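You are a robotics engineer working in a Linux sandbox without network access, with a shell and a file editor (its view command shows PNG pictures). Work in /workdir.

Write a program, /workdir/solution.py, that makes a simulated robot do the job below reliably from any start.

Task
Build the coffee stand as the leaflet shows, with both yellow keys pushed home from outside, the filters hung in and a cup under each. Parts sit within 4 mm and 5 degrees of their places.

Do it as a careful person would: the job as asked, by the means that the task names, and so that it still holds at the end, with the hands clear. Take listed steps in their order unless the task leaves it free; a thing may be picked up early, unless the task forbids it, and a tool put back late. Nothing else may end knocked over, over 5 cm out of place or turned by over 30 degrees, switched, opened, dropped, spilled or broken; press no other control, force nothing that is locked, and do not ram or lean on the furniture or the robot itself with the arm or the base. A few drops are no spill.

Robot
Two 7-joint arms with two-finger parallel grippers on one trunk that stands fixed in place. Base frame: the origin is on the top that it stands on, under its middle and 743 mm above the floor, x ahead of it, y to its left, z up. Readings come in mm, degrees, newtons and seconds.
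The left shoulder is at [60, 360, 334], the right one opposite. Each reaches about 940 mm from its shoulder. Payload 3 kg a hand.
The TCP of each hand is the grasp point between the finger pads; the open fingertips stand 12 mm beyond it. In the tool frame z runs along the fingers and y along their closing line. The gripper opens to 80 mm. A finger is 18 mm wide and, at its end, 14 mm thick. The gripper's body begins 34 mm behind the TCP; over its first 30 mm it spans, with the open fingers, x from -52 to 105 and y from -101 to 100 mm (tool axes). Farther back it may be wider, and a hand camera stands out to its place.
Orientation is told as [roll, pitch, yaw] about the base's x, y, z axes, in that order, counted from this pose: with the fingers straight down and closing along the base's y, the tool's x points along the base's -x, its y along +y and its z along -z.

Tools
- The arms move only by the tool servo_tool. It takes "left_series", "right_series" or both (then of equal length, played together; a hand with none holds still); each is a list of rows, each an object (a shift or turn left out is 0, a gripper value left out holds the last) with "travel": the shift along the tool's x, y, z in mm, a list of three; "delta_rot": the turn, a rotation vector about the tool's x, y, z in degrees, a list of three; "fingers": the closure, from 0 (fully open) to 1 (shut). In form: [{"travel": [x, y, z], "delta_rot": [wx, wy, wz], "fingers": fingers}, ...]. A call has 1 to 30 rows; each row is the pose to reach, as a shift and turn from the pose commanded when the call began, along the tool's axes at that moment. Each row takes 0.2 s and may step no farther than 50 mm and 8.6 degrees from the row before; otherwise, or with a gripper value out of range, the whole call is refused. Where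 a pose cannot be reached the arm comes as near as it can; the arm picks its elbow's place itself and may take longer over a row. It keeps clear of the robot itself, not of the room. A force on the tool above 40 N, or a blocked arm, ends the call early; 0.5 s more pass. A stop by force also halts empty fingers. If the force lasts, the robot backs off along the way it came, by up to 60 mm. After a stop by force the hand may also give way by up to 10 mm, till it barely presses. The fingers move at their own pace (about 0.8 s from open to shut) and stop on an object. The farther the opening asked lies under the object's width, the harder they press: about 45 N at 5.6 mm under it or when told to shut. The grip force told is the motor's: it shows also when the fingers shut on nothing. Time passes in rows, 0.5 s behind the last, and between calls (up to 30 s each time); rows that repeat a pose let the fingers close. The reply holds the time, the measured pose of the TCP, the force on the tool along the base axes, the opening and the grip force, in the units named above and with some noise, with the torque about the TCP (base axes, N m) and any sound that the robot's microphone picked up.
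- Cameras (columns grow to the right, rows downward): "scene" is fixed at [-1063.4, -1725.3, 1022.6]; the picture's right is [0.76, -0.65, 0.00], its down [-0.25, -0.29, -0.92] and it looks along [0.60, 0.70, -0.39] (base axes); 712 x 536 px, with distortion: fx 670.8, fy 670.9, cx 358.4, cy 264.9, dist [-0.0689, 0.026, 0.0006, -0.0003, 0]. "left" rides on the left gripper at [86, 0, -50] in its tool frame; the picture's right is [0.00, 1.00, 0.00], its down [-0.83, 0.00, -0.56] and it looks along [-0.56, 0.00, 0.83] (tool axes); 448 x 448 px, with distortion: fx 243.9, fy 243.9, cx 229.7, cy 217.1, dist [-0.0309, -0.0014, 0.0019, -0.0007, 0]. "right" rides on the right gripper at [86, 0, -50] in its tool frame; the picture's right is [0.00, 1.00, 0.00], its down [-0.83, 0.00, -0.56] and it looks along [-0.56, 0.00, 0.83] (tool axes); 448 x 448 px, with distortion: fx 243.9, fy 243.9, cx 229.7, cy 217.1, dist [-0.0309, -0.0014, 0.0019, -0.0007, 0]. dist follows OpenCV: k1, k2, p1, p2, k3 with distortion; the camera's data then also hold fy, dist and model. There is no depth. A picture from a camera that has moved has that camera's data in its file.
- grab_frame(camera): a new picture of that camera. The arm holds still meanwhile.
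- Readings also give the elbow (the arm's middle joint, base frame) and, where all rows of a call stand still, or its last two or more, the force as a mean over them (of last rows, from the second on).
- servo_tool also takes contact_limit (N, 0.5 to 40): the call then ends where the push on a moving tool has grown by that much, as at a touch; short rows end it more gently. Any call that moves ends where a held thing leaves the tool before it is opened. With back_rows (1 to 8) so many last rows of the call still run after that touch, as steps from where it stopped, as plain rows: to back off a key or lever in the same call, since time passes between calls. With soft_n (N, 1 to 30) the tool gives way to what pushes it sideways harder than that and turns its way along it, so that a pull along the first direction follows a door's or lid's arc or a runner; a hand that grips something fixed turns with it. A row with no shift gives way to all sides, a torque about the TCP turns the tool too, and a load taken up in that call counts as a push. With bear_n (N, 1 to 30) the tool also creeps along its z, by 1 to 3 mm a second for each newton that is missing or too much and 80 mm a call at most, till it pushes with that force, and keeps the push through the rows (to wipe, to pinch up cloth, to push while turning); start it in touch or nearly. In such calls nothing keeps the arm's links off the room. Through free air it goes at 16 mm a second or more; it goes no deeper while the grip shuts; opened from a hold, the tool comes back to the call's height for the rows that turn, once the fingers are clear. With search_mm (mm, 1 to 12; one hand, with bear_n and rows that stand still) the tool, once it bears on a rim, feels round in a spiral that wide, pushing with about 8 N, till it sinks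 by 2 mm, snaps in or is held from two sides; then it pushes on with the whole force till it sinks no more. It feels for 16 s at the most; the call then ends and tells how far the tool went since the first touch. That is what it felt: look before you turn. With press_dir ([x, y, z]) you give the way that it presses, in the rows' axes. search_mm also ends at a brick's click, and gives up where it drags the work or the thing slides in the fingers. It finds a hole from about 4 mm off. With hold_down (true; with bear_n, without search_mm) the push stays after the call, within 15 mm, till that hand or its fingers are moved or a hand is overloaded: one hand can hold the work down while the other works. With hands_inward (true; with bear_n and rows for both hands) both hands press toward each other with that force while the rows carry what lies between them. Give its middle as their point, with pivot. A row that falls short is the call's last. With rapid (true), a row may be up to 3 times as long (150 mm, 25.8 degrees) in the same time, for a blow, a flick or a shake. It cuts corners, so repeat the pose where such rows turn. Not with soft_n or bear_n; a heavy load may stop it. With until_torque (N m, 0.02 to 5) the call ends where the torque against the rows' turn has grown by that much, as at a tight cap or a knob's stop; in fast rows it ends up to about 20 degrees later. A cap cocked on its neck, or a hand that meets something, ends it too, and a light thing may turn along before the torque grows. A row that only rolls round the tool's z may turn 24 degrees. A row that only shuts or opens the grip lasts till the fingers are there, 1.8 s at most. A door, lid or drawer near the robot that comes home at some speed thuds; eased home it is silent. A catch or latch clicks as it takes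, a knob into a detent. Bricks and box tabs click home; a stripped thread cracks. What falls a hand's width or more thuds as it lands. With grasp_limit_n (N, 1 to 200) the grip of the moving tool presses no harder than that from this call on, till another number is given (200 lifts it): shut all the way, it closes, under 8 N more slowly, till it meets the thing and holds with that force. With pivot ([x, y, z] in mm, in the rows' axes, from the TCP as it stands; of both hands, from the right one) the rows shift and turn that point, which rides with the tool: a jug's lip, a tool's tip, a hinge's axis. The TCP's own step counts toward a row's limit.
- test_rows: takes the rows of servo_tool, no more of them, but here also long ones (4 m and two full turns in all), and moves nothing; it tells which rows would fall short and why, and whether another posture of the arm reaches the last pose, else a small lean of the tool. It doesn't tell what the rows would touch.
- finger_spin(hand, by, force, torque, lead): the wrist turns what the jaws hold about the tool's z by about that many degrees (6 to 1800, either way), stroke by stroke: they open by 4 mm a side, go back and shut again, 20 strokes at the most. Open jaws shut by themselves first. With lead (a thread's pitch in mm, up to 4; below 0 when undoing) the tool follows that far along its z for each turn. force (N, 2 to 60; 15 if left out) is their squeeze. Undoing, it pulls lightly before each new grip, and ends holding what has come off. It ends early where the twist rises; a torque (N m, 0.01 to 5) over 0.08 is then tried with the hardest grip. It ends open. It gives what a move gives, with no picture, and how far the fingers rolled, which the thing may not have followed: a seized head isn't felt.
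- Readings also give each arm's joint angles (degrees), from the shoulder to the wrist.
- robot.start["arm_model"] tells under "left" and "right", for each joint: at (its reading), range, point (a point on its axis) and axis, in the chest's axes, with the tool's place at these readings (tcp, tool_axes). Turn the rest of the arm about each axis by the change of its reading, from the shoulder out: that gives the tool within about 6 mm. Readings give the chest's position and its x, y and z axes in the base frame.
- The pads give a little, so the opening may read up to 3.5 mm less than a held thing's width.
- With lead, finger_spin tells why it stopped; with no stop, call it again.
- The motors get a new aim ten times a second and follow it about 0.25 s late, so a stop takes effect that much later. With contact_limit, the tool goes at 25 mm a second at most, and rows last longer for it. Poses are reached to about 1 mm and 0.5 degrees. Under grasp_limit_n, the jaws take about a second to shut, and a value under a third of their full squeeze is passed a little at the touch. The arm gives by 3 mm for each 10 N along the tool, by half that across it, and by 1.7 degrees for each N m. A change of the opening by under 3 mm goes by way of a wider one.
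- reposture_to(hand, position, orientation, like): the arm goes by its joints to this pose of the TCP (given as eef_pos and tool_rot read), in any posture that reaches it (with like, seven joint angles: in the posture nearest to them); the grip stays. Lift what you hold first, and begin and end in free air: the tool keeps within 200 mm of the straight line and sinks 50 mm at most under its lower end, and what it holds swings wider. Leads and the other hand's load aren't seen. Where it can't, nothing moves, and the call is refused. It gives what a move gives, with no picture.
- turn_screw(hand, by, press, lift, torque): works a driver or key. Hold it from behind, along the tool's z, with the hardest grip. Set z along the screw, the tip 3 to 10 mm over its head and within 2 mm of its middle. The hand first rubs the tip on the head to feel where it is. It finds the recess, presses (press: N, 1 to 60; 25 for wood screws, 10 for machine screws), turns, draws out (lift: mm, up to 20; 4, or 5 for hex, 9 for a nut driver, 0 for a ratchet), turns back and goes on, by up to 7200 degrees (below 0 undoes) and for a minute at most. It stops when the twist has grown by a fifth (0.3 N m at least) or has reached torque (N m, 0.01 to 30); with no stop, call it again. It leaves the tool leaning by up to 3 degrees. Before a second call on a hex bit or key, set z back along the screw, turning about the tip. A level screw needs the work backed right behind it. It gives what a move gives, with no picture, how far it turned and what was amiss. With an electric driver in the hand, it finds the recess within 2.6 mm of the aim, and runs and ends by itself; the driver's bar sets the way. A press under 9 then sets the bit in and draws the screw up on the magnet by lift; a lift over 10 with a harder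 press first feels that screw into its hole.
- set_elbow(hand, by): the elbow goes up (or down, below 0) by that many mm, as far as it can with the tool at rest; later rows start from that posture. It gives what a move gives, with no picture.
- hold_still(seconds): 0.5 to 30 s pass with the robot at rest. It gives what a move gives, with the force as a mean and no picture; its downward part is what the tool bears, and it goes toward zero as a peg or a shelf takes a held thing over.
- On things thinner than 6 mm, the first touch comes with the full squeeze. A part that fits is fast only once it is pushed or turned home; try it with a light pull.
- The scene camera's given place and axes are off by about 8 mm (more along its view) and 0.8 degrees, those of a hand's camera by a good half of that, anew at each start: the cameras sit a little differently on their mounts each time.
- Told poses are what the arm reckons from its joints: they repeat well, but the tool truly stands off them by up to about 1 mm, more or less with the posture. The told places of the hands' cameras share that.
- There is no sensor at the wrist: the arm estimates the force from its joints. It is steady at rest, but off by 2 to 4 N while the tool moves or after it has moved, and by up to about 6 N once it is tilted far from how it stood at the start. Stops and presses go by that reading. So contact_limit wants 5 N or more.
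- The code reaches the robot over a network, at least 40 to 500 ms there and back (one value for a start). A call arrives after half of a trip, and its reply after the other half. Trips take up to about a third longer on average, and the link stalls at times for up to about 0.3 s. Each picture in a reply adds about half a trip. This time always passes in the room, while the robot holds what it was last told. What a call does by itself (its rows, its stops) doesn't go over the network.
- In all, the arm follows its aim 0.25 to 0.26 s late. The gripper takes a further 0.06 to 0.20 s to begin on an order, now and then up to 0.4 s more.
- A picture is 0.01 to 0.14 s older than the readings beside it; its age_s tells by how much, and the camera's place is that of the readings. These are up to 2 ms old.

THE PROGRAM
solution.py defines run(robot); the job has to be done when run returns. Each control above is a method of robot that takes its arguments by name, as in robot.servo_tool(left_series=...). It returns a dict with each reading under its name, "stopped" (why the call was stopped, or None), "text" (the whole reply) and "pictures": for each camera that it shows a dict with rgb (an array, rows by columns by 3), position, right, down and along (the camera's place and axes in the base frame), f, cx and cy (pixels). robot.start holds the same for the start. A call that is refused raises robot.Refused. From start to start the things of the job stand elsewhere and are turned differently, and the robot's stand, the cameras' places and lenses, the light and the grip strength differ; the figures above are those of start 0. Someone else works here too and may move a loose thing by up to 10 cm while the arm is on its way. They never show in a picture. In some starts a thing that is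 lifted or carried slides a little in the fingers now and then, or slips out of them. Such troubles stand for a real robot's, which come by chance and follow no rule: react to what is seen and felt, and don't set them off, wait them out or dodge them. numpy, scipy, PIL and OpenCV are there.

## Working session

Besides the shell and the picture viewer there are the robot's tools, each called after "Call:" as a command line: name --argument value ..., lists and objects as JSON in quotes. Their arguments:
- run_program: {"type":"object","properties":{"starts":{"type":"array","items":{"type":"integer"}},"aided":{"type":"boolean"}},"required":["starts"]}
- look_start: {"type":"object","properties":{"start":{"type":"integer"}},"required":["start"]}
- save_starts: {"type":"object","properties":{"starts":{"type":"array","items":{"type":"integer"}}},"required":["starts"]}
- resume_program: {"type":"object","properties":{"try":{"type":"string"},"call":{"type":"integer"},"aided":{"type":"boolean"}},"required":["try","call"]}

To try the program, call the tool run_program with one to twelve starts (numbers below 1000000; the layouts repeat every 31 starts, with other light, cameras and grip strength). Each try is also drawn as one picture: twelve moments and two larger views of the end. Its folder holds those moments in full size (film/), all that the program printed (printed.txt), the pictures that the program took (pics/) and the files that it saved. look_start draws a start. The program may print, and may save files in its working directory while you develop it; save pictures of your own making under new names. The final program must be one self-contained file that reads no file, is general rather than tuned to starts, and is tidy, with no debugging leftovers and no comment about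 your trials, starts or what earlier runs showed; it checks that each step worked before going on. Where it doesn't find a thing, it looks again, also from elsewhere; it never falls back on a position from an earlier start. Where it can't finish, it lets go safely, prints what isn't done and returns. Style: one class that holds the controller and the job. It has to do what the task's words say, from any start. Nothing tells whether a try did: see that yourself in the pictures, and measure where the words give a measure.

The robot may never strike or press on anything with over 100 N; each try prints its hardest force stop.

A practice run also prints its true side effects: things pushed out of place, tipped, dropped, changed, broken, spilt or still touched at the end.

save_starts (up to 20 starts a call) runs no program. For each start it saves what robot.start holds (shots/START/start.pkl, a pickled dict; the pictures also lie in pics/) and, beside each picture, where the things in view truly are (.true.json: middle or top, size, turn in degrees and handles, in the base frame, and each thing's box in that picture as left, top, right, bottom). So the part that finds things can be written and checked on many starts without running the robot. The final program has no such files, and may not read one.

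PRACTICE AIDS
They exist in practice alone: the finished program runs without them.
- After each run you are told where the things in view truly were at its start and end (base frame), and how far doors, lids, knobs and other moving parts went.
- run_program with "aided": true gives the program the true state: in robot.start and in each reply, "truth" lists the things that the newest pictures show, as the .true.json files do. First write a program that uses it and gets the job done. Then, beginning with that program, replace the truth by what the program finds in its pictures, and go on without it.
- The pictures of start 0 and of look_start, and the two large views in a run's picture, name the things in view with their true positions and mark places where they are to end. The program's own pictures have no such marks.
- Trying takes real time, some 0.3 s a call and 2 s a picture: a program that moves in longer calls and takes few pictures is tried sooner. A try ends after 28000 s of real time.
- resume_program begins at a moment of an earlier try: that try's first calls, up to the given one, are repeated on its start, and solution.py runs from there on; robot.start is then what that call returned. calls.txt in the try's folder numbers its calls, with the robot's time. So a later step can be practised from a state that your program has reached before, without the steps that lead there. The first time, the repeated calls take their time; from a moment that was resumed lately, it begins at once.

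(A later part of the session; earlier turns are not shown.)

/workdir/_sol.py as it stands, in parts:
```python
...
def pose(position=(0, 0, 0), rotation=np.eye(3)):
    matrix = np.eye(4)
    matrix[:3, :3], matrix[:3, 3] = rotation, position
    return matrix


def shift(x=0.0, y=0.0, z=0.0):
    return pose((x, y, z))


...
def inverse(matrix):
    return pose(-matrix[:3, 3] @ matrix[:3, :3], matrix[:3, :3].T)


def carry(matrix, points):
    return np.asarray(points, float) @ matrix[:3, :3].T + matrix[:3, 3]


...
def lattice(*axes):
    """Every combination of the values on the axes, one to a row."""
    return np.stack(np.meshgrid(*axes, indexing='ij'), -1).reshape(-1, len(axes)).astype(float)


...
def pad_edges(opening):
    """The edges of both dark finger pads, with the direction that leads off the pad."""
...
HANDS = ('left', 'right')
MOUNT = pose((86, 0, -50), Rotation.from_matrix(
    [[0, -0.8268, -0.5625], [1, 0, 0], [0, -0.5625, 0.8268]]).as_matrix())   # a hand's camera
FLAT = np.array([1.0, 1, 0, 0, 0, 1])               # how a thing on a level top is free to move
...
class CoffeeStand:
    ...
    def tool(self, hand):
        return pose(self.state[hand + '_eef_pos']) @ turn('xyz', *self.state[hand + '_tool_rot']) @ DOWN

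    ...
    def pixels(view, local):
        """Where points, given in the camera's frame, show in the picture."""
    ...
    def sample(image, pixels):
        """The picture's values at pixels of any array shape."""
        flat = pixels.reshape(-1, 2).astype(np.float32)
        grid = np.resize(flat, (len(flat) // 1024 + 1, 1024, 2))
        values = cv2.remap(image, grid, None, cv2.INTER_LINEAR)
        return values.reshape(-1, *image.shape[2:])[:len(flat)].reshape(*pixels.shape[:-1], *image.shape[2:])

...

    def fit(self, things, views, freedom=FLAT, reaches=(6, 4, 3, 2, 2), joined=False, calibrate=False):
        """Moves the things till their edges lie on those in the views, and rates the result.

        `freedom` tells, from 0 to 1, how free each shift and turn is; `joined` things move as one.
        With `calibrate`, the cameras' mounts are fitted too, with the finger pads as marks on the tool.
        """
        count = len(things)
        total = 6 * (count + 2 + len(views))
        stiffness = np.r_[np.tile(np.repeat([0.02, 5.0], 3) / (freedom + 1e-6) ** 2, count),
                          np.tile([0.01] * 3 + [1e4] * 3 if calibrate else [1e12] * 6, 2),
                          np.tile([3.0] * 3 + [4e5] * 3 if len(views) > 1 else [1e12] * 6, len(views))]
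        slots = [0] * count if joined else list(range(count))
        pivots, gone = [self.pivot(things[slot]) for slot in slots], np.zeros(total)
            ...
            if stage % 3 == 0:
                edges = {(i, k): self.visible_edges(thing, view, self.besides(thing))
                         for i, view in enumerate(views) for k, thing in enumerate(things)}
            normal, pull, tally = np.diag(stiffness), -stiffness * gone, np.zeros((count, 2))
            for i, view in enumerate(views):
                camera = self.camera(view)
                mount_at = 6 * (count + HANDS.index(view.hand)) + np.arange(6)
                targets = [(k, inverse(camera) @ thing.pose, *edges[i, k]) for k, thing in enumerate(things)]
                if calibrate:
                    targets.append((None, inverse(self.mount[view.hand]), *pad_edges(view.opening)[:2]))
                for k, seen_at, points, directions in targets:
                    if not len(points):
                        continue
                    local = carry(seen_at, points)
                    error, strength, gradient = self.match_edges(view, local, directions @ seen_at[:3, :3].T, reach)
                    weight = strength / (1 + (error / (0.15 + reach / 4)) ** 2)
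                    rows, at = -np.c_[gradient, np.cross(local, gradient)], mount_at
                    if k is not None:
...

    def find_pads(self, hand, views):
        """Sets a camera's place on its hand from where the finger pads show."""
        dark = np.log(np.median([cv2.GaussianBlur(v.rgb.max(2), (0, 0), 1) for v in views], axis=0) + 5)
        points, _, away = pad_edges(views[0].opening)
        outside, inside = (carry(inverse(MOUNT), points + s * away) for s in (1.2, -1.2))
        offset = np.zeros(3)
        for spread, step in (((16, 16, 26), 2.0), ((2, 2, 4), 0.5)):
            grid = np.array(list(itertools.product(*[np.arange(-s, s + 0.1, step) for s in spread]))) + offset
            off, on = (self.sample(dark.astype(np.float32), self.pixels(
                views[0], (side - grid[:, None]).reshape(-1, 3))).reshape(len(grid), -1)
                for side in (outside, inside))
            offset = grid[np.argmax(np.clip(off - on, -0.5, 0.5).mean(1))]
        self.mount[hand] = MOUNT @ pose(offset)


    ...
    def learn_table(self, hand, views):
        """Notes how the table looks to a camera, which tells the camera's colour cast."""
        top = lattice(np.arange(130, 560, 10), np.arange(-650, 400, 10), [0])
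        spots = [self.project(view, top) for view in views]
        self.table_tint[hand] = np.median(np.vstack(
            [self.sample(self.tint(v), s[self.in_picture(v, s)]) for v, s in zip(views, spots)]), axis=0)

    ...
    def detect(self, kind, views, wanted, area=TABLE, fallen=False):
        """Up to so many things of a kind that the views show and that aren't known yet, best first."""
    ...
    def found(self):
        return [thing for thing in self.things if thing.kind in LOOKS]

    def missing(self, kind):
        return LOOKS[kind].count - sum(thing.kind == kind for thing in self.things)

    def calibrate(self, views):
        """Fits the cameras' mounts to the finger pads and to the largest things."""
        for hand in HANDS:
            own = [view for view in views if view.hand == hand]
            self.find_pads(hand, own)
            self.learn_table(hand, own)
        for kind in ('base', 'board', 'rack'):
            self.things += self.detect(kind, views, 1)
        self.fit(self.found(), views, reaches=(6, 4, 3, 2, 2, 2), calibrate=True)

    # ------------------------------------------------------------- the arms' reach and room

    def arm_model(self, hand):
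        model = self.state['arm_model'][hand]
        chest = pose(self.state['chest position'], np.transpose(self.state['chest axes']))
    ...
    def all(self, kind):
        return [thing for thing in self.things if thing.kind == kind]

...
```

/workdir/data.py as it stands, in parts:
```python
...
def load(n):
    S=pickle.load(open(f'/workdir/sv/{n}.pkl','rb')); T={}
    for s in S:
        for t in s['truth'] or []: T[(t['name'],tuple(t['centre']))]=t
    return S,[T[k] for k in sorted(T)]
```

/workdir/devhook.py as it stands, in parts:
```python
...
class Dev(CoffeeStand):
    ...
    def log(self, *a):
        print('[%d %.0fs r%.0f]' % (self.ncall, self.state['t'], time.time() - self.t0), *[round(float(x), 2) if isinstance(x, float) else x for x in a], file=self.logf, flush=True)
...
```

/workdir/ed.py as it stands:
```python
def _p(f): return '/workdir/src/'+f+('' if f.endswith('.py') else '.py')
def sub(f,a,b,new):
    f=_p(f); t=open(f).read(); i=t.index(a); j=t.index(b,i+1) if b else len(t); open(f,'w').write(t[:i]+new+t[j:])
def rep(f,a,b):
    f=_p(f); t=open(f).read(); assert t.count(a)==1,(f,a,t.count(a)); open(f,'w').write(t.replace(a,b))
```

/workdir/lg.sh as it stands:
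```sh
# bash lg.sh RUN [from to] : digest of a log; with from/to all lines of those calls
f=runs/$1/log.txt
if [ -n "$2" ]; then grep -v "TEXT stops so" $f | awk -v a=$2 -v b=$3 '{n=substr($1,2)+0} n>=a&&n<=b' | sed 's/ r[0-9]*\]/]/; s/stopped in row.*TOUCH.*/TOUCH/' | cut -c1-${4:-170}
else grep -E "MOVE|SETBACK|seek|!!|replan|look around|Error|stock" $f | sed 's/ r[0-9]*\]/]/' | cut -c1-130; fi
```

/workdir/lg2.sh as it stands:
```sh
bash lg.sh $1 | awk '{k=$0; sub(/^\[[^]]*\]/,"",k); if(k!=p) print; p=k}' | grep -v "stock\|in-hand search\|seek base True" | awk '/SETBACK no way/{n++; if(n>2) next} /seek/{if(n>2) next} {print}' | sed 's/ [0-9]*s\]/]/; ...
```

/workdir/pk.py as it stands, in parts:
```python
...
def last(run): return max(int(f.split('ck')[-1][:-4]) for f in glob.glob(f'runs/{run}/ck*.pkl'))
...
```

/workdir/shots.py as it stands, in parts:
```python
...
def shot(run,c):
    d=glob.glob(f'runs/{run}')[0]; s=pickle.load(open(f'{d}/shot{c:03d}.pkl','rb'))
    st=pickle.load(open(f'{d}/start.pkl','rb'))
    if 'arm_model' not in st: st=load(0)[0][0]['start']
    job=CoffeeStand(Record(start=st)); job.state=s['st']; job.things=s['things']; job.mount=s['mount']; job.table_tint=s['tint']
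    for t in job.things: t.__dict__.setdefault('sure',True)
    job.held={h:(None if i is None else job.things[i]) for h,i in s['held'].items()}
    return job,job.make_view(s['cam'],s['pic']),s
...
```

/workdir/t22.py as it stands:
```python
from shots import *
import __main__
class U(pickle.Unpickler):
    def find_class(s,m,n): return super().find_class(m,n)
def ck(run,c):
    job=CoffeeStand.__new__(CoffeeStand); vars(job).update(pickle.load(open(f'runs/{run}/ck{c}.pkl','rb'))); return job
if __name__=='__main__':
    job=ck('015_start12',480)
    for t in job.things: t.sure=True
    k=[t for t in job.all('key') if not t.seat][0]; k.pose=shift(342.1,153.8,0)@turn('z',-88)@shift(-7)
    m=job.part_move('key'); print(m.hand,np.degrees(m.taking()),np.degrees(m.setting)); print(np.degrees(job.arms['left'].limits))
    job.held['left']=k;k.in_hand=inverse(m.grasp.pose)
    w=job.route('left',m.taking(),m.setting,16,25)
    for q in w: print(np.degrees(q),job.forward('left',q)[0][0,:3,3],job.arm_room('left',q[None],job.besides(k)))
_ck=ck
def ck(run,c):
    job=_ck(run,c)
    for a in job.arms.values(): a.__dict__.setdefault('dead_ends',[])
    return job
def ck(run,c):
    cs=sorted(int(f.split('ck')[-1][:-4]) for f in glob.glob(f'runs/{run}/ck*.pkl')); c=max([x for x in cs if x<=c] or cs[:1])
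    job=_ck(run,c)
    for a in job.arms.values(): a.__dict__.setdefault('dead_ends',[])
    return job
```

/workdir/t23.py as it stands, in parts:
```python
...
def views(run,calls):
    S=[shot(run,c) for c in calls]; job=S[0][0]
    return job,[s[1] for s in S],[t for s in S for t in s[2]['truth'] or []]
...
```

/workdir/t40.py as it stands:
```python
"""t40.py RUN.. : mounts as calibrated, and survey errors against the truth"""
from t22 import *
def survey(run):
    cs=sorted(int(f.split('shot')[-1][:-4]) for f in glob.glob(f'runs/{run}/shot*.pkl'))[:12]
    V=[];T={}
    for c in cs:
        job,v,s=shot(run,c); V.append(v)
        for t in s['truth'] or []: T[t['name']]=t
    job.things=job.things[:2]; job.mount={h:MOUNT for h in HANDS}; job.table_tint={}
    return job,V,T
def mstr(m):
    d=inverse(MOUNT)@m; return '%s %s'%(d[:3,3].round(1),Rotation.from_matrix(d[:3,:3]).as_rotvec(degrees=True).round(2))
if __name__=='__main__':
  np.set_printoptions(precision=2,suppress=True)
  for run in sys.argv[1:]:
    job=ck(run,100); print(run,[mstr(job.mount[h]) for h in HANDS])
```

View /workdir/v/m.png

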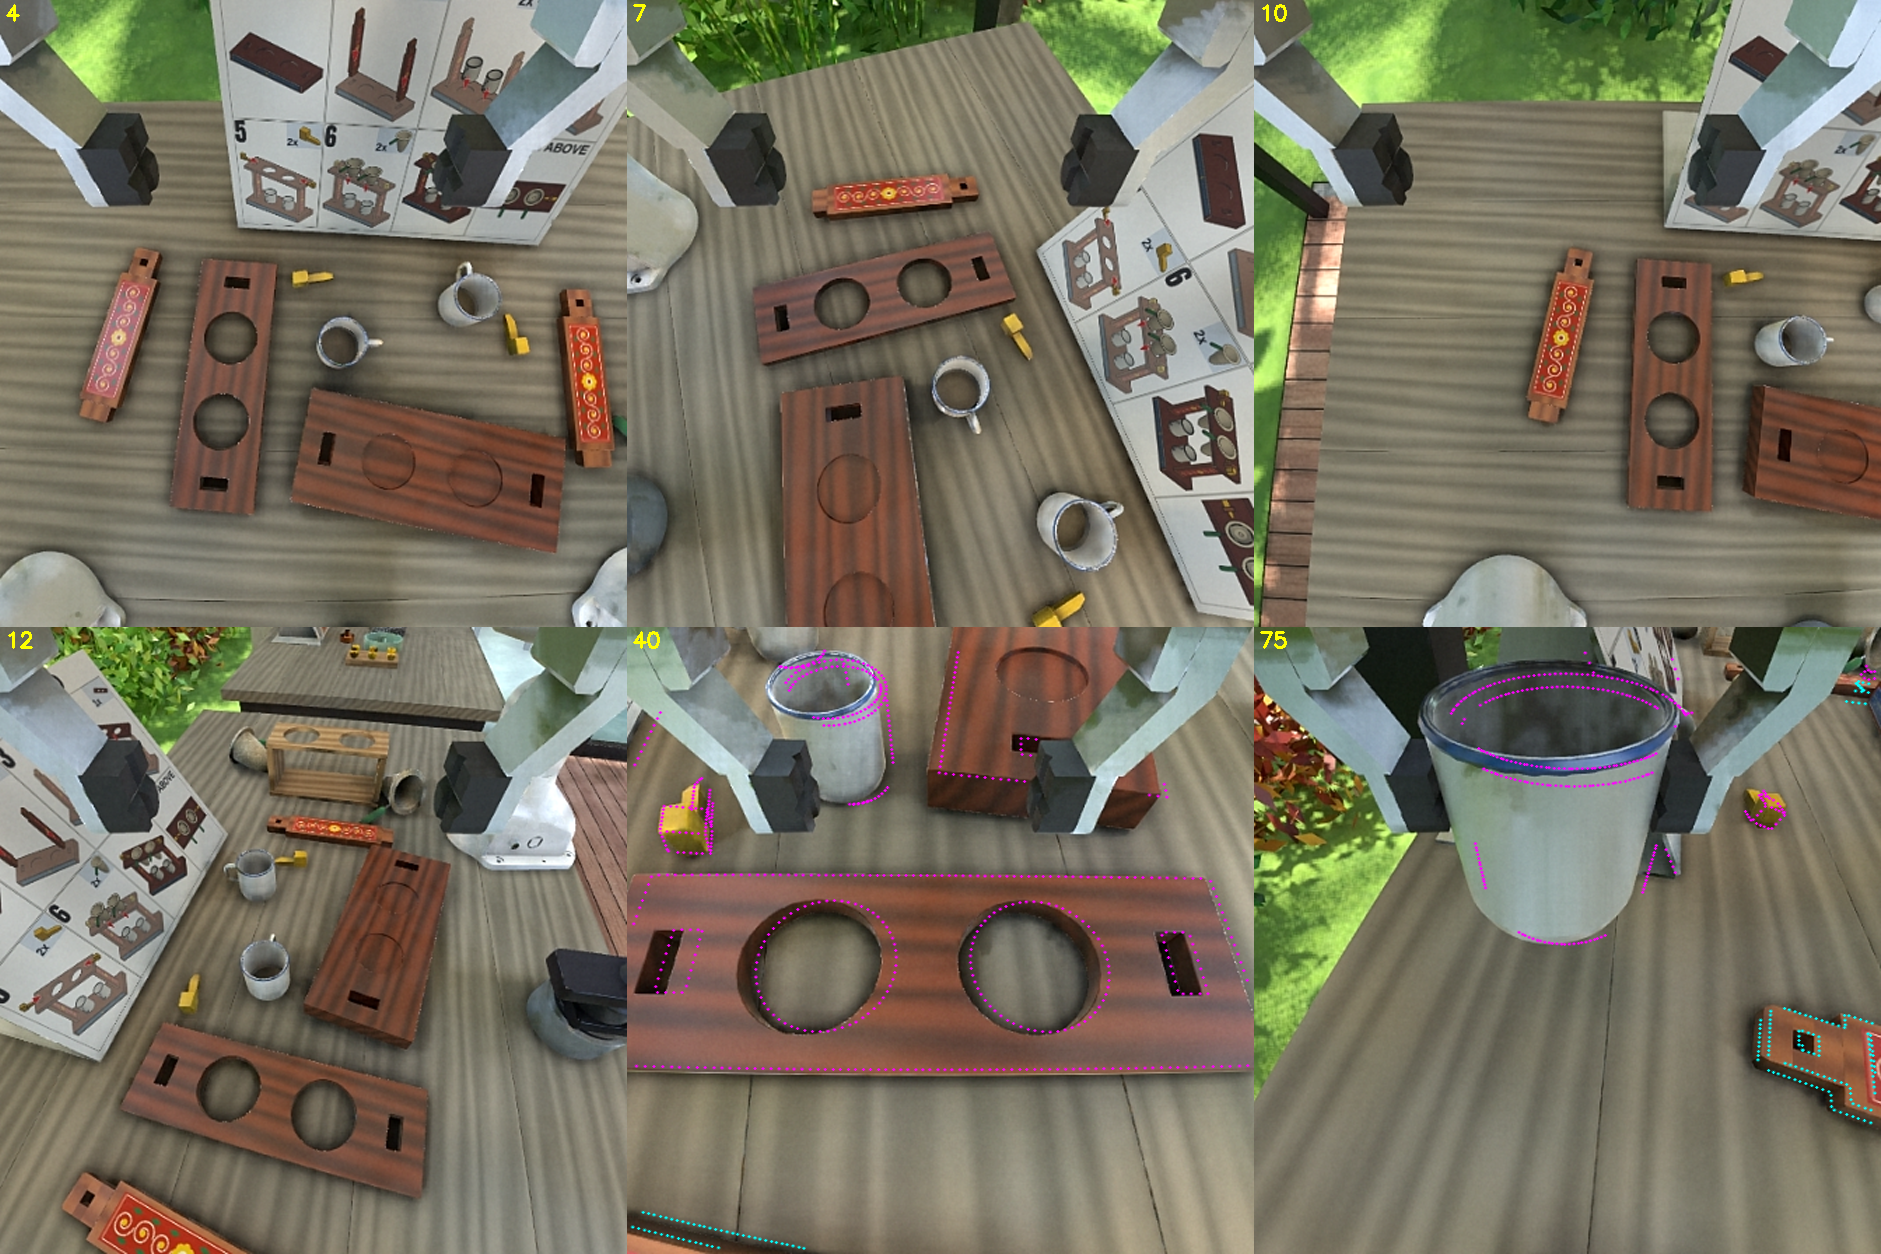

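```bash
cd /workdir; sed -i 's/    job=ck(run,100); print/    if not glob.glob(f"runs\/{run}\/ck*.pkl"): continue\n    job=ck(run,last(run)); print/; s/from t22 import \*/from pk import */' t40.py; python3 t40.py $(ls runs | grep "^020\|^019\|^018\|^017"); python3 - <<'E'
from t40 import *
for run in ('020_start36',):
    job,V,T=survey(run)
    for h in HANDS: job.find_pads(h,[v for v in V if v.hand==h]); print(h,mstr(job.mount[h]))
    print(V[0].focal,V[0].centre,V[0].lens)
    s=pickle.load(open(f'runs/{run}/shot004.pkl','rb')); p=s['pic']; print({k:v for k,v in p.items() if k!='rgb'})
    print(inverse(V[0].tool)@pose(p['position'],np.c_[p['right'],p['down'],p['along']]))
E
```

```text
017_start33 ['[ 5.8 -0.6  3.3] [ 0.1  -0.04 -0.36]', '[-3.9 -2.2  0.2] [ 0.73 -0.38 -0.5 ]']
017_start35 ['[-0.5 -3.   3.4] [ 0.37 -0.02 -0.79]', '[3.4 0.6 2.3] [-0.15 -0.36  0.33]']
017_start40 ['[-1.2  1.3 -0.7] [-0.1   0.15 -0.09]', '[-3.4 -1.9 -1.5] [0.23 0.67 0.14]']
017_start44 ['[ 0.6 -0.6 11.9] [-0.    0.11  0.15]', '[-1.9  3.2 -0.3] [ 0.4   0.45 -0.06]']
017_start51 ['[-2.4 -0.7  1.2] [-0.09 -0.37  0.35]', '[-1.9 -1.7 -1.8] [-0.13 -0.17  0.15]']
017_start54 ['[ 2.9 -1.2  2. ] [-0.23 -0.48  0.05]', '[-1.3  1.8  0.1] [ 0.26 -0.02 -0.26]']
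017_start56 ['[ 0.3 -2.   3.5] [ 0.31 -0.15  0.24]', '[ 2.9  0.5 -3.7] [ 0.12  0.45 -0.34]']
017_start59 ['[-0.1 -1.7  1.3] [ 0.63 -0.13 -0.14]', '[-2.1 -0.6 -3.4] [-0.26  0.35 -0.18]']
020_start31 ['[-3.3 -2.8 -1. ] [ 0.01 -0.39  0.05]', '[ 0.8 -0.6 -6.5] [0.36 0.08 0.3 ]']
020_start34 ['[-2.9 -2.7 -8.3] [ 0.09 -0.12  0.25]', '[ 2.7  2.  -0.9] [0.14 0.2  0.56]']
020_start36 ['[ 3.  -4.7 -1.1] [-0.9  -0.54 -0.13]', '[-2.4 -1.1  8.8] [ 0.03 -0.2  -0.04]']
020_start37 ['[-3.1 -2.   1.2] [ 0.08 -0.15  0.37]', '[ 5.5  4.  -7.2] [0.06 0.15 0.  ]']
020_start39 ['[ 0.7 -5.4 -3.5] [ 0.13 -0.16 -0.32]', '[-6.2 -0.4  9.1] [ 0.01  0.02 -0.23]']
020_start41 ['[-3.5 -1.3  1.2] [-0.12  0.18 -0.3 ]', '[-3.8 -0.8  8. ] [0.16 0.19 0.04]']
020_start42 ['[ 2.7 -0.7  3.9] [-0.05  0.19 -0.02]', '[-3.7  4.2 -3.8] [-0.12  0.43  0.75]']
020_start45 ['[ 3.4  0.1 -1.5] [-0.01 -0.16 -0.  ]', '[ 0.3  5.2 -3.1] [ 0.35 -0.04 -0.12]']
020_start46 ['[ 1.   1.8 -4. ] [ 0.2  -0.39  0.42]', '[1.7 2.  1. ] [-0.32 -0.64  0.37]']
020_start47 ['[-3.6  3.9  4.4] [ 0.2   0.24 -0.38]', '[-4.1 -3.3  4.4] [ 0.23  0.41 -0.37]']
020_start71 ['[-0.9 -1.7 -1.3] [ 0.24  0.41 -0.09]', '[-0.8  0.9  7.7] [ 0.49 -0.36 -0.01]']
020_start82 ['[-2.7  0.   2.9] [ 0.13 -0.17  0.09]', '[-1.1  2.1  2.7] [ 0.06 -0.04  0.25]']
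left [ 1.5 -4.  -2.5] [0. 0. 0.]
right [-2.5 -2.5  8. ] [0. 0. 0.]
[243.9 243.9] [229.7 217.1] [-0.03 -0.    0.   -0.    0.  ]
{'position': array([329.6,  59.5, 449.8]), 'right': array([-0.,  1.,  0.]), 'down': array([0.98, 0.  , 0.18]), 'along': array([ 0.18,  0.  , -0.98]), 'f': 243.9, 'cx': 229.7, 'cy': 217.1, 'fy': 243.9, 'dist': array([-0.03, -0.  ,  0.  , -0.  ,  0.  ]), 'model': 'radial', 'age_s': 0.036}
[[  0.    -0.83  -0.56  85.41]
 [  1.     0.     0.    -0.5 ]
 [  0.    -0.56   0.83 -50.42]
 [  0.     0.     0.     1.  ]]
```

```bash
cd /workdir; cat > t41.py <<'E'
from t40 import *
run='020_start36'
job,V,T=survey(run)
for h in HANDS: job.learn_table(h,[v for v in V if v.hand==h])
j=ck(run,54); job.things=[t for t in ck(run,54).things if t.kind in('trunk','base','rack','upright')]
j40,v40,s=shot(run,40); job.things=[t for t in j40.things]; job.mount=dict(j40.mount)
big=[t for t in job.things if t.kind in('base','board','rack','upright')]
import copy
for dz in (-12,-6,0,6,12):
  for dy in (-4,0,4):
    job.mount['left']=MOUNT@shift(1.5,dy,dz); ps=[t.pose for t in big]
    job.fit(big,V+[v40],reaches=(8,6,4,3,3,2,2,2),calibrate=True)
    m=[round(float(t.match),2) for t in big]
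    b=job.all('board')[0]; job.fit([b],[v40],FLAT,(2,))
    print(dz,dy,mstr(job.mount['left']),m,round(float(b.match),2))
    for t,p in zip(big,ps): t.pose=p
for r in sorted(glob.glob('runs/020*')):
    for c in (4,20):
      try:
        p=pickle.load(open(f'{r}/shot{c:03d}.pkl','rb'))['pic']; print(r,p['f'],p['fy'],p['cx'],p['cy'],p['dist'].round(4).tolist())
      except Exception as e: pass
E
python3 t41.py
```

```text
-12 -4 [ 3.7 -3.2 -7.3] [-0.53 -0.35 -0.21] [0.67, 0.6, 0.92, 0.67, 0.75] 0.2
-12 0 [ 1.4  2.4 -6.8] [ 0.01 -0.07 -0.03] [0.75, 0.63, 0.93, 0.67, 0.77] 0.37
-12 4 [ 0.5  4.6 -7. ] [ 0.21  0.01 -0.04] [0.75, 0.65, 0.93, 0.62, 0.77] 0.28
-6 -4 [ 3.  -4.3 -1.3] [-0.68 -0.59 -0.25] [0.82, 0.72, 0.93, 0.73, 0.78] 0.28
-6 0 [ 0.4  0.6 -1. ] [-0.27 -0.36 -0.06] [0.82, 0.75, 0.94, 0.69, 0.78] 0.43
-6 4 [ 2.6  4.6 -3.9] [-0.05 -0.38 -0.09] [0.8, 0.73, 0.94, 0.75, 0.77] 0.21
0 -4 [-0.1 -1.6  3.6] [-0.42 -0.51 -0.13] [0.89, 0.87, 0.94, 0.82, 0.79] 0.49
0 0 [ 0.5 -0.4  3.4] [-0.43 -0.6  -0.14] [0.89, 0.96, 0.94, 0.82, 0.78] 0.75
0 4 [3.  3.3 2.2] [-0.21 -0.78 -0.12] [0.83, 0.83, 0.94, 0.82, 0.78] 0.34
6 -4 [-0.3 -2.8  5.5] [-0.59 -0.42 -0.07] [0.84, 0.95, 0.94, 0.83, 0.74] 0.25
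6 0 [1.9 0.3 8.5] [-0.36 -0.77 -0.16] [0.83, 0.92, 0.94, 0.85, 0.75] 0.3
6 4 [1.  3.9 5.8] [-0.14 -0.68 -0.16] [0.85, 0.77, 0.94, 0.85, 0.78] 0.19
12 -4 [ 2.8 -3.8 12. ] [-0.39 -0.64 -0.26] [0.66, 0.64, 0.89, 0.83, 0.72] 0.33
12 0 [ 0.9 -0.2 11.4] [-0.36 -0.59 -0.11] [0.78, 0.73, 0.9, 0.84, 0.73] 0.25
12 4 [1.3 2.4 9.5] [-0.18 -0.56 -0.14] [0.76, 0.74, 0.93, 0.84, 0.74] 0.29
runs/020_start31 243.9 243.9 229.7 217.1 [-0.0309, -0.0014, 0.0019, -0.0007, 0.0]
runs/020_start31 243.9 243.9 229.7 217.1 [-0.0309, -0.0014, 0.0019, -0.0007, 0.0]
runs/020_start34 243.9 243.9 229.7 217.1 [-0.0309, -0.0014, 0.0019, -0.0007, 0.0]
runs/020_start34 243.9 243.9 229.7 217.1 [-0.0309, -0.0014, 0.0019, -0.0007, 0.0]
runs/020_start36 243.9 243.9 229.7 217.1 [-0.0309, -0.0014, 0.0019, -0.0007, 0.0]
runs/020_start36 243.9 243.9 229.7 217.1 [-0.0309, -0.0014, 0.0019, -0.0007, 0.0]
runs/020_start37 243.9 243.9 229.7 217.1 [-0.0309, -0.0014, 0.0019, -0.0007, 0.0]
runs/020_start37 243.9 243.9 229.7 217.1 [-0.0309, -0.0014, 0.0019, -0.0007, 0.0]
runs/020_start39 243.9 243.9 229.7 217.1 [-0.0309, -0.0014, 0.0019, -0.0007, 0.0]
runs/020_start39 243.9 243.9 229.7 217.1 [-0.0309, -0.0014, 0.0019, -0.0007, 0.0]
runs/020_start41 243.9 243.9 229.7 217.1 [-0.0309, -0.0014, 0.0019, -0.0007, 0.0]
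runs/020_start41 243.9 243.9 229.7 217.1 [-0.0309, -0.0014, 0.0019, -0.0007, 0.0]
runs/020_start42 243.9 243.9 229.7 217.1 [-0.0309, -0.0014, 0.0019, -0.0007, 0.0]
runs/020_start42 243.9 243.9 229.7 217.1 [-0.0309, -0.0014, 0.0019, -0.0007, 0.0]
runs/020_start46 243.9 243.9 229.7 217.1 [-0.0309, -0.0014, 0.0019, -0.0007, 0.0]
runs/020_start46 243.9 243.9 229.7 217.1 [-0.0309, -0.0014, 0.0019, -0.0007, 0.0]
runs/020_start47 243.9 243.9 229.7 217.1 [-0.0309, -0.0014, 0.0019, -0.0007, 0.0]
runs/020_start47 243.9 243.9 229.7 217.1 [-0.0309, -0.0014, 0.0019, -0.0007, 0.0]
runs/020_start71 243.9 243.9 229.7 217.1 [-0.0309, -0.0014, 0.0019, -0.0007, 0.0]
runs/020_start71 243.9 243.9 229.7 217.1 [-0.0309, -0.0014, 0.0019, -0.0007, 0.0]
runs/020_start82 243.9 243.9 229.7 217.1 [-0.0309, -0.0014, 0.0019, -0.0007, 0.0]
runs/020_start82 243.9 243.9 229.7 217.1 [-0.0309, -0.0014, 0.0019, -0.0007, 0.0]
```

```bash
cd /workdir; cat data.py | head -30; cat > t42.py <<'E'
from t40 import *
import _sol
def cases():
    for r in sorted(glob.glob('runs/0[12][07]_*')):
        if len(glob.glob(r+'/shot*'))>=12 and os.path.exists(r+'/ck0.pkl'): yield r[5:],survey(r[5:])
import os
real=_sol.pad_edges
for i,(name,(job,V,T)) in enumerate(cases()):
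    if i%2!=int(sys.argv[1]): continue
    job.calibrate(V)
    job.things+=job.detect('upright',V,2)
    job.fit(job.found(),V,reaches=(3,2,2,2),calibrate=True)
    a={h:job.mount[h] for h in HANDS}; ma=np.mean([t.match for t in job.found()])
    _sol.pad_edges=lambda o:(np.zeros((0,3)),)*3
    job.mount={h:MOUNT for h in HANDS}
    job.fit(job.found(),V,reaches=(8,6,6,4,4,3,3,2,2,2,2,2),calibrate=True)
    _sol.pad_edges=real
    print(name,*[(inverse(a[h])@job.mount[h])[:3,3].round(1) for h in HANDS],round(ma,3),round(np.mean([t.match for t in job.found()]),3),flush=True)
E
export OMP_NUM_THREADS=1 OPENBLAS_NUM_THREADS=1; (python3 t42.py 0 > v/o1.txt 2>&1 & sleep 2; python3 t42.py 1 > v/o2.txt 2>&1; wait); sort v/o1.txt v/o2.txt
```

```text
import pickle,numpy as np
def load(n):
    S=pickle.load(open(f'/workdir/sv/{n}.pkl','rb')); T={}
    for s in S:
        for t in s['truth'] or []: T[(t['name'],tuple(t['centre']))]=t
    return S,[T[k] for k in sorted(T)]
017_start33 [-14.9   5.6   2.1] [-0.3 -3.1 -3.4] 0.477 0.434
017_start35 [  2.3 -10.   -2.1] [-2.2  1.5 -2.1] 0.422 0.438
017_start40 [ 2.7 -1.  -1.4] [  6.9  -3.2 -11.5] 0.629 0.636
017_start44 [-1.6 -0.9 -0.9] [ 1.7  0.  -1. ] 0.499 0.521
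017_start51 [-9.2  2.8 -6.1] [ 0.1 -1.3 -2.3] 0.512 0.51
017_start54 [-0.5  0.5 -1.8] [ 0.1 -1.4 -0.2] 0.496 0.509
017_start56 [ 0.2 -1.1 -1. ] [ 1.1 -1.  -2.5] 0.674 0.687
017_start59 [0.5 0.6 1.3] [ 5.6  2.5 -4.6] 0.498 0.576
020_start31 [ 1.2 -0.7 -1.6] [ 0.6 -1.3 -1.7] 0.842 0.843
020_start34 [ 1.1 -0.8 -1.2] [ 0.5 -0.3 -1.5] 0.887 0.894
020_start36 [-3.2  3.3  4.9] [ 0.7 -0.7 -0.9] 0.83 0.882
020_start37 [ 0.9 -0.9 -1. ] [ 0.7 -0.4 -0.9] 0.882 0.861
020_start39 [ 0.3 -0.1 -1.2] [ 0.2 -0.7 -1.5] 0.869 0.821
020_start41 [ 1.3 -0.7 -1. ] [ 0.1 -0.4 -1.5] 0.855 0.853
020_start42 [ 0.8 -0.6 -1.5] [ 0.1 -0.9 -1.2] 0.885 0.885
020_start45 [ 0.7 -0.5 -0.9] [ 0.4 -0.6 -1.5] 0.847 0.845
020_start46 [ 0.9 -0.7 -0.9] [ 0.5 -0.9 -0.9] 0.842 0.844
020_start47 [ 0.5 -0.4 -1. ] [ 0.5 -0.6 -1. ] 0.842 0.842
020_start71 [ 1.1 -0.5 -1.1] [-0.  -0.7 -1.4] 0.88 0.885
020_start82 [ 0.3 -0.4 -1.7] [ 0.5 -1.1 -1.3] 0.859 0.862
```

```bash
cd /workdir; python3 - <<'E'
from ed import *
rep('30_fit',"def fit(self, things, views, freedom=FLAT, reaches=(6, 4, 3, 2, 2), joined=False, calibrate=False):","def fit(self, things, views, freedom=FLAT, reaches=(6, 4, 3, 2, 2), joined=False, calibrate=False, pads=False):")
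rep('30_fit',"With `calibrate`, the cameras' mounts are fitted too, with the finger pads as marks on the tool.","With `calibrate`, the cameras' mounts are fitted too; the finger `pads` may serve as marks on the tool.")
rep('30_fit',"                if calibrate:\n                    targets","                if pads:\n                    targets")
sub('30_fit','    def find_pads',None,'''    def find_pads(self, hand, views, spread):
        """Shifts a camera on its hand, by `spread` at most, till the finger pads show where they are."""
        dark = np.log(np.median([cv2.GaussianBlur(v.rgb.max(2), (0, 0), 1) for v in views], axis=0) + 5)
        points, _, away = pad_edges(views[0].opening)
        outside, inside = (carry(inverse(self.mount[hand]), points + s * away) for s in (1.2, -1.2))
        grid = lattice(*[np.linspace(-far, far, 21) for far in (spread, spread, 1.5 * spread)])
        off, on = (self.sample(dark.astype(np.float32), self.pixels(views[0], (side - grid[:, None]).reshape(-1, 3)))
                   .reshape(len(grid), -1) for side in (outside, inside))
        self.mount[hand] = self.mount[hand] @ pose(grid[np.argmax(np.clip(off - on, -0.5, 0.5).mean(1))])

''')
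sub('40_find','    def calibrate',None,'''    def calibrate(self, views):
        """Fits the cameras' mounts to the largest things, and then exactly to the finger pads."""
        own = {hand: [view for view in views if view.hand == hand] for hand in HANDS}
        for hand in HANDS:
            self.find_pads(hand, own[hand], 14)
            self.learn_table(hand, own[hand])
        for kind in ('base', 'board', 'rack', 'upright'):
            self.things += self.detect(kind, views, self.missing(kind))
        self.fit(self.found(), views, reaches=(8, 6, 6, 4, 4, 3, 3, 2, 2), calibrate=True)
        for hand in HANDS:
            self.find_pads(hand, own[hand], 2)
        self.fit(self.found(), views, reaches=(3, 2, 2, 2), calibrate=True, pads=True)
        self.things = [thing for thing in self.things if thing.kind != 'upright']
''')
E
cat > t42.py <<'E'
from t40 import *
import os
def cases():
    for r in sorted(glob.glob('runs/02*_*')):
        if len(glob.glob(r+'/shot*'))>=12 and os.path.exists(r+'/ck0.pkl'): yield r[5:],survey(r[5:])
for i,(name,(job,V,T)) in enumerate(cases()):
    if i%2!=int(sys.argv[1]): continue
    job.calibrate(V); a=ck(name,last(name)).mount
    print(name,*[(inverse(a[h])@job.mount[h])[:3,3].round(1) for h in HANDS],round(np.mean([t.match for t in job.found()]),3),flush=True)
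E
export OMP_NUM_THREADS=1 OPENBLAS_NUM_THREADS=1; (python3 t42.py 0 > v/o1.txt 2>&1 & sleep 2; python3 t42.py 1 > v/o2.txt 2>&1; wait); sort v/o1.txt v/o2.txt
```

```text
020_start31 [ 0.1 -0.2 -0.1] [ 0.  -0.4 -0.1] 0.903
020_start34 [-0.  -0.7 -0.4] [-0.  -0.2 -0.1] 0.909
020_start36 [-4.4  4.2  6.6] [ 0.4 -0.5 -0.3] 0.928
020_start37 [-0.  -0.2 -0.1] [ 0.1 -0.5 -0.2] 0.909
020_start39 [ 0.  -0.5 -0.2] [-0.1 -0.4 -0.2] 0.916
020_start41 [-0.1 -0.4 -0.2] [ 0.  -0.2 -0.1] 0.901
020_start42 [ 0.  -0.2 -0.1] [-0.1 -0.4 -0.2] 0.919
020_start45 [ 0.1 -0.3 -0.1] [ 0.1 -0.5 -0.2] 0.906
020_start46 [ 0.  -0.4 -0.1] [ 0.  -0.2 -0.1] 0.891
020_start47 [-0.  -0.3 -0.1] [-0.  -0.7 -0.4] 0.909
020_start71 [ 0.  -0.3 -0.2] [-0.  -0.4 -0.2] 0.91
020_start82 [ 0.  -0.3 -0.1] [-0.  -0.4 -0.2] 0.894
```

```bash
cd /workdir; bash lg2.sh 020_start39 130 | head -70;  echo; bash lg2.sh 020_start46 130 | head -70
```

```text
[35] MOVE board left to rest [510.2 410.4 0. ] cost 5.4 w 38
[55] MOVE cup left to rest [589. 182. 0.] cost 4.8 w 55.5
[75] MOVE key right to rest [ 629.2 -464.5 0. ] cost 4.7 w 16
[90] SETBACK the key slipped out of the fingers
[105] seek key False [ 586.4 -540.6 11.1] [-0. -0. 1.] 0.13 False
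[105] MOVE base left to rest [274.8 129.1 -0. ] cost 0.5 w 43
[121] SETBACK the base slipped out of the fingers
[129] MOVE base left to rest [265.7 137.2 -0. ] cost 1.1 w 43
[142] SETBACK the base slipped out of the fingers
[150] MOVE base right to rest [268.3 137.7 -0. ] cost 1.1 w 43
[168] SETBACK the base slipped out of the fingers
[176] MOVE base right to rest [275.2 143.4 -0. ] cost 1.4 w 43
[189] SETBACK the base slipped out of the fingers
[197] MOVE base left to rest [274.8 141. -0. ] cost 2.4 w 43
[232] MOVE filter left to rest [349. -24.1 37.5] cost 4.7 w 5
[253] MOVE upright right to -1 True [165.6 79.5 10. ] cost 1.7 w 50
[280] MOVE upright left to 1 True [382.6 203.6 10. ] cost 2.9 w 50
[307] MOVE cup right to 1 True [319.2 167.4 27. ] cost 0.5 w 55.5
[335] MOVE cup left to rest [ 405.2 -223.7 0. ] cost 4.8 w 55.5
[358] MOVE cup right to -1 True [229. 115.8 27. ] cost 1.2 w 55.5
[372] SETBACK the cup slipped out of the fingers
[380] seek cup True [ 345.1 -181.4 22.8] [-0.5 0.8 0. ] 0.65 False
[380] MOVE cup left to rest [ 430.3 -174.3 7.7] cost 7.2 w 55.5
[398] SETBACK the cup slipped out of the fingers
[409] seek cup True [ 437.7 -196.5 28.9] [ 0. -0. 1.] 0.73 False
[409] MOVE cup left to -1 True [229. 115.8 27. ] cost 2.2 w 55.5
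[415] replan
[415] MOVE cup left to -1 True [229. 115.8 27. ] cost 2.0 w 55.5
[417] replan
[417] MOVE cup left to -1 True [229. 115.8 27. ] cost 1.9 w 55.5
[439] MOVE board left to -1 True [274.1 141.6 200. ] cost 0.9 w 38
[449] SETBACK the board slipped out of the fingers
[458] seek board True [513.4 407.3 7.2] [ 0. -0. 1.] 0.93 False
[458] MOVE board left to -1 True [274.1 141.6 200. ] cost 1.7 w 38
[502] SETBACK holding the board does not go home
[513] SETBACK holding the board does not go home
[524] SETBACK holding the board does not go home
[543] seek board True [491.1 378.1 7. ] [ 0. -0. 1.] 0.94 False
[543] MOVE board left to -1 True [274.1 141.6 200. ] cost 2.3 w 38
[602] look around key [600.3 3.4 115. ]
[615] look around key [ 761.1 -634.4 103.5]
[632] look around key [410. 370. 20.]
[642] look around key [ 130. -530. 20.]
[653] look around key [350. -50. 20.]
[665] look around key [670. 270. 20.]
[678] SETBACK a key is nowhere to be seen
[712] look around key [ 875.2 -665.7 38.3]
[718] look around key [ 759.8 -634.1 106.6]
[733] look around key [410. 370. 20.]
[743] look around key [ 130. -530. 20.]
[754] look around key [350. -50. 20.]
[766] look around key [670. 270. 20.]
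[778] SETBACK a key is nowhere to be seen
[812] look around key [ 757.5 -606.7 131.5]
[825] look around key [ 762.8 -634.2 104.5]
[836] look around key [410. 370. 20.]
[845] look around key [ 130. -530. 20.]
[856] look around key [350. -30. 20.]
[865] look around key [670. 270. 20.]
[886] SETBACK a key is nowhere to be seen
[926] look around key [600.2 3.4 114.5]
[941] look around key [ 762.9 -634.9 101.7]
[958] look around key [410. 370. 20.]
[968] look around key [ 130. -530. 20.]
[979] look around key [350. -30. 20.]
[988] look around key [670. 270. 20.]
[1005] SETBACK a key is nowhere to be seen
[1042] look around key [600.5 3.7 114.2]
[1058] look around key [ 761.8 -634. 105.9]
[1076] look around key [410. 370. 20.]

[35] MOVE board left to rest [537.6 194.5 0. ] cost 4.2 w 38
[56] MOVE key left to rest [527.4 -27.1 0. ] cost 6.3 w 20
[74] MOVE base left to rest [332.3 -31.2 0. ] cost 0.2 w 43
[98] MOVE filter right to rest [ 482. -791.9 37.5] cost 10.0 w 13.5
[133] seek filter True [ 443.7 -763.4 18. ] [-0.3 0.9 0.3] 0.72 False
[133] MOVE rack right to rest [ 50.4 -690.3 0. ] cost 7.0 w 38
[150] MOVE upright right to 1 True [332.2 93.4 10. ] cost 2.4 w 50
[179] MOVE upright right to -1 True [ 331.6 -156.6 10. ] cost 1.8 w 50
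[205] MOVE cup left to -1 True [331.7 -83.6 27. ] cost 0.6 w 55.5
[233] MOVE cup right to 1 True [332. 20.4 27. ] cost 0.7 w 55.5
[258] MOVE board left to -1 True [331.9 -31.6 200. ] cost 0.3 w 38
[285] MOVE key right to 1 True [332.2 100.4 214. ] cost 0.8 w 16
[302] SETBACK holding the key has slid in the fingers
[318] MOVE key left to -1 True [ 331.6 -163.6 214. ] cost 1.4 w 16
[333] SETBACK the key slipped out of the fingers
[343] seek key True [522.8 -33.9 11. ] [ 0. -0. 1.] 0.78 False
[343] MOVE key left to -1 True [ 331.6 -163.6 214. ] cost 2.6 w 16
[357] SETBACK the key slipped out of the fingers
[391] seek key True [ 489.5 -189.8 8. ] [ 0. 1. -0.] 0.79 False
[391] SETBACK no way to put a key in its place
[403] seek key True [ 489.6 -190. 8. ] [ 0. 1. -0.] 0.69 False
[403] SETBACK no way to put a key in its place
[414] seek key True [ 489.9 -189.9 8. ] [0. 1. 0.] 0.74 False
[633] MOVE rack right to None True [ 187.8 -540.6 -0. ] cost 2.0 w 38
```

```bash
cd /workdir; bash lg2.sh 020_start47 130 | head -70; for r in runs/01[5-9]* runs/020*; do [ -f $r/log.txt ] && echo $r slips $(grep -c "slipped out" $r/log.txt) slid $(grep -c "has slid" $r/log.txt) rack $(grep -c "MOVE rack" $r/log.txt) moves $(grep -c "MOVE" $r/log.txt); done
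```

```text
[35] MOVE board left to rest [476.7 412.2 0. ] cost 4.9 w 38
[54] MOVE filter left to rest [616.5 220.9 53.5] cost 11.6 w 13.5
[72] SETBACK the filter slipped out of the fingers
[95] seek filter True [ 328.7 -235.2 53.2] [0.5 0.8 0.1] 0.73 False
[95] MOVE filter right to rest [604.2 190.8 37.5] cost 10.2 w 13.5
[136] seek filter True [566.9 170.9 18.5] [-0.3 0.9 0.3] 0.85 False
[136] MOVE base left to rest [317. -4.5 0. ] cost 0.2 w 43
[156] MOVE rack right to rest [ 385.8 -570. 0. ] cost 7.0 w 38
[186] seek filter True [ 150.2 -485.8 18.8] [-0.3 -0.9 0.3] 0.79 False
[186] MOVE upright right to -1 True [ 317.4 -130.2 10. ] cost 1.0 w 50
[211] MOVE upright left to 1 True [316.7 119.8 10. ] cost 1.7 w 50
[240] MOVE cup left to -1 True [317.2 -57.2 27. ] cost 0.5 w 55.5
[255] SETBACK the cup slipped out of the fingers
[271] MOVE cup right to 1 True [317. 47.3 27. ] cost 0.7 w 55.5
[281] SETBACK the cup slipped out of the fingers
[293] MOVE cup left to -1 True [317.9 -56.8 27. ] cost 0.8 w 55.5
[323] MOVE cup right to 1 True [317.4 47.2 27. ] cost 1.2 w 55.5
[347] MOVE board left to -1 True [317.6 -4.8 200. ] cost 0.3 w 38
[372] SETBACK holding the board does not go home
[378] SETBACK holding the board has slid in the fingers
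[406] seek board True [399.8 -43.7 27.6] [-0. 0.5 0.9] 0.86 False
[406] MOVE board right to -1 True [317.6 -4.8 200. ] cost 1.0 w 38
[442] MOVE key right to 1 True [318.5 127. 214. ] cost 1.0 w 16
[458] SETBACK holding the key has slid in the fingers
[464] SETBACK holding the stand is not where it was
[492] MOVE key left to -1 True [ 319.2 -136.6 214. ] cost 0.4 w 16
[506] SETBACK holding the stand is not where it was
[538] MOVE key left to -1 True [ 316.8 -137. 214. ] cost 0.4 w 16
[552] SETBACK holding the stand is not where it was
[580] MOVE key left to -1 True [ 319.4 -136.7 214. ] cost 0.2 w 16
[595] SETBACK holding the stand is not where it was
[627] MOVE key left to -1 True [ 316.6 -137. 214. ] cost 0.3 w 16
[644] SETBACK holding the stand is not where it was
[671] MOVE key left to -1 True [ 319.1 -137. 214. ] cost 0.2 w 16
[686] SETBACK holding the stand is not where it was
[718] MOVE key left to -1 True [ 316.5 -137. 214. ] cost 0.3 w 16
[732] SETBACK holding the stand is not where it was
[760] MOVE key left to -1 True [ 319.3 -136.8 214. ] cost 0.3 w 16
[776] SETBACK holding the stand is not where it was
[808] MOVE key left to -1 True [ 316.7 -136.9 214. ] cost 0.2 w 16
[822] SETBACK holding the stand is not where it was
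[854] MOVE key left to -1 True [ 316.8 -136.9 214. ] cost 0.3 w 16
[870] SETBACK holding the stand is not where it was
[898] MOVE key left to -1 True [ 319.3 -136.6 214. ] cost 0.3 w 16
[914] SETBACK holding the stand is not where it was
[922] SETBACK holding something is in the way of the key
[924] SETBACK holding the key has slid in the fingers
[929] SETBACK a thing could not be set down where it should be
[957] seek key True [492.3 367.5 11. ] [0. 0. 1.] 0.8 False
[957] MOVE key left to 1 True [318.7 127. 214. ] cost 2.3 w 16
[978] SETBACK holding the stand is not where it was
[1007] MOVE key right to 1 True [318.5 126.9 214. ] cost 0.6 w 16
[1021] SETBACK holding the stand is not where it was
[1047] MOVE key right to 1 True [318.4 127.2 214. ] cost 0.4 w 16
[1064] SETBACK holding the stand is not where it was
[1089] MOVE key right to 1 True [318.1 127.4 214. ] cost 0.4 w 16
[1106] SETBACK holding the stand is not where it was
[1139] MOVE key right to 1 True [316.1 126.8 214. ] cost 0.4 w 16
[1155] SETBACK holding the stand is not where it was
[1187] MOVE key right to 1 True [316. 126.9 214. ] cost 0.4 w 16
[1202] SETBACK holding the stand is not where it was
[1228] MOVE key right to 1 True [318.5 127.3 214. ] cost 0.4 w 16
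[1245] SETBACK holding the stand is not where it was
[1277] MOVE key right to 1 True [316. 127.1 214. ] cost 0.4 w 16
[1292] SETBACK holding the stand is not where it was
[1324] MOVE key right to 1 True [315.8 127. 214. ] cost 0.4 w 16
[1337] SETBACK holding the stand is not where it was
[1343] SETBACK the key slipped out of the fingers
[1379] seek key True [399.8 317.3 11. ] [ 0. -0. 1.] 0.66 False
[1379] MOVE key right to -1 True [ 316.9 -137.2 214. ] cost 2.0 w 16
runs/015_start1 slips 0 slid 0 rack 0 moves 18
runs/015_start12 slips 2 slid 0 rack 0 moves 18
runs/015_start17 slips 2 slid 0 rack 0 moves 8
runs/015_start7 slips 1 slid 0 rack 0 moves 13
runs/016_start1 slips 0 slid 0 rack 0 moves 19
runs/016_start17 slips 2 slid 0 rack 0 moves 10
runs/016_start21 slips 2 slid 2 rack 4 moves 29
runs/016_start7 slips 1 slid 1 rack 2 moves 24
runs/017_start33 slips 0 slid 0 rack 1 moves 27
runs/017_start35 slips 2 slid 1 rack 2 moves 27
runs/017_start40 slips 3 slid 0 rack 0 moves 9
runs/017_start44 slips 0 slid 0 rack 0 moves 29
runs/017_start51 slips 3 slid 1 rack 1 moves 19
runs/017_start54 slips 3 slid 1 rack 2 moves 24
runs/017_start56 slips 4 slid 2 rack 2 moves 26
runs/017_start59 slips 7 slid 1 rack 0 moves 28
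runs/018_start21 slips 0 slid 0 rack 0 moves 0
runs/019_start21 slips 0 slid 0 rack 0 moves 0
runs/020_start31 slips 1 slid 2 rack 2 moves 28
runs/020_start34 slips 2 slid 1 rack 0 moves 24
runs/020_start36 slips 5 slid 1 rack 2 moves 25
runs/020_start37 slips 0 slid 0 rack 3 moves 24
runs/020_start39 slips 8 slid 0 rack 0 moves 22
runs/020_start41 slips 3 slid 0 rack 3 moves 30
runs/020_start42 slips 0 slid 0 rack 2 moves 22
runs/020_start45 slips 0 slid 2 rack 2 moves 51
runs/020_start46 slips 2 slid 1 rack 2 moves 14
runs/020_start47 slips 6 slid 5 rack 7 moves 47
runs/020_start71 slips 0 slid 0 rack 0 moves 0
runs/020_start82 slips 0 slid 0 rack 0 moves 1
```

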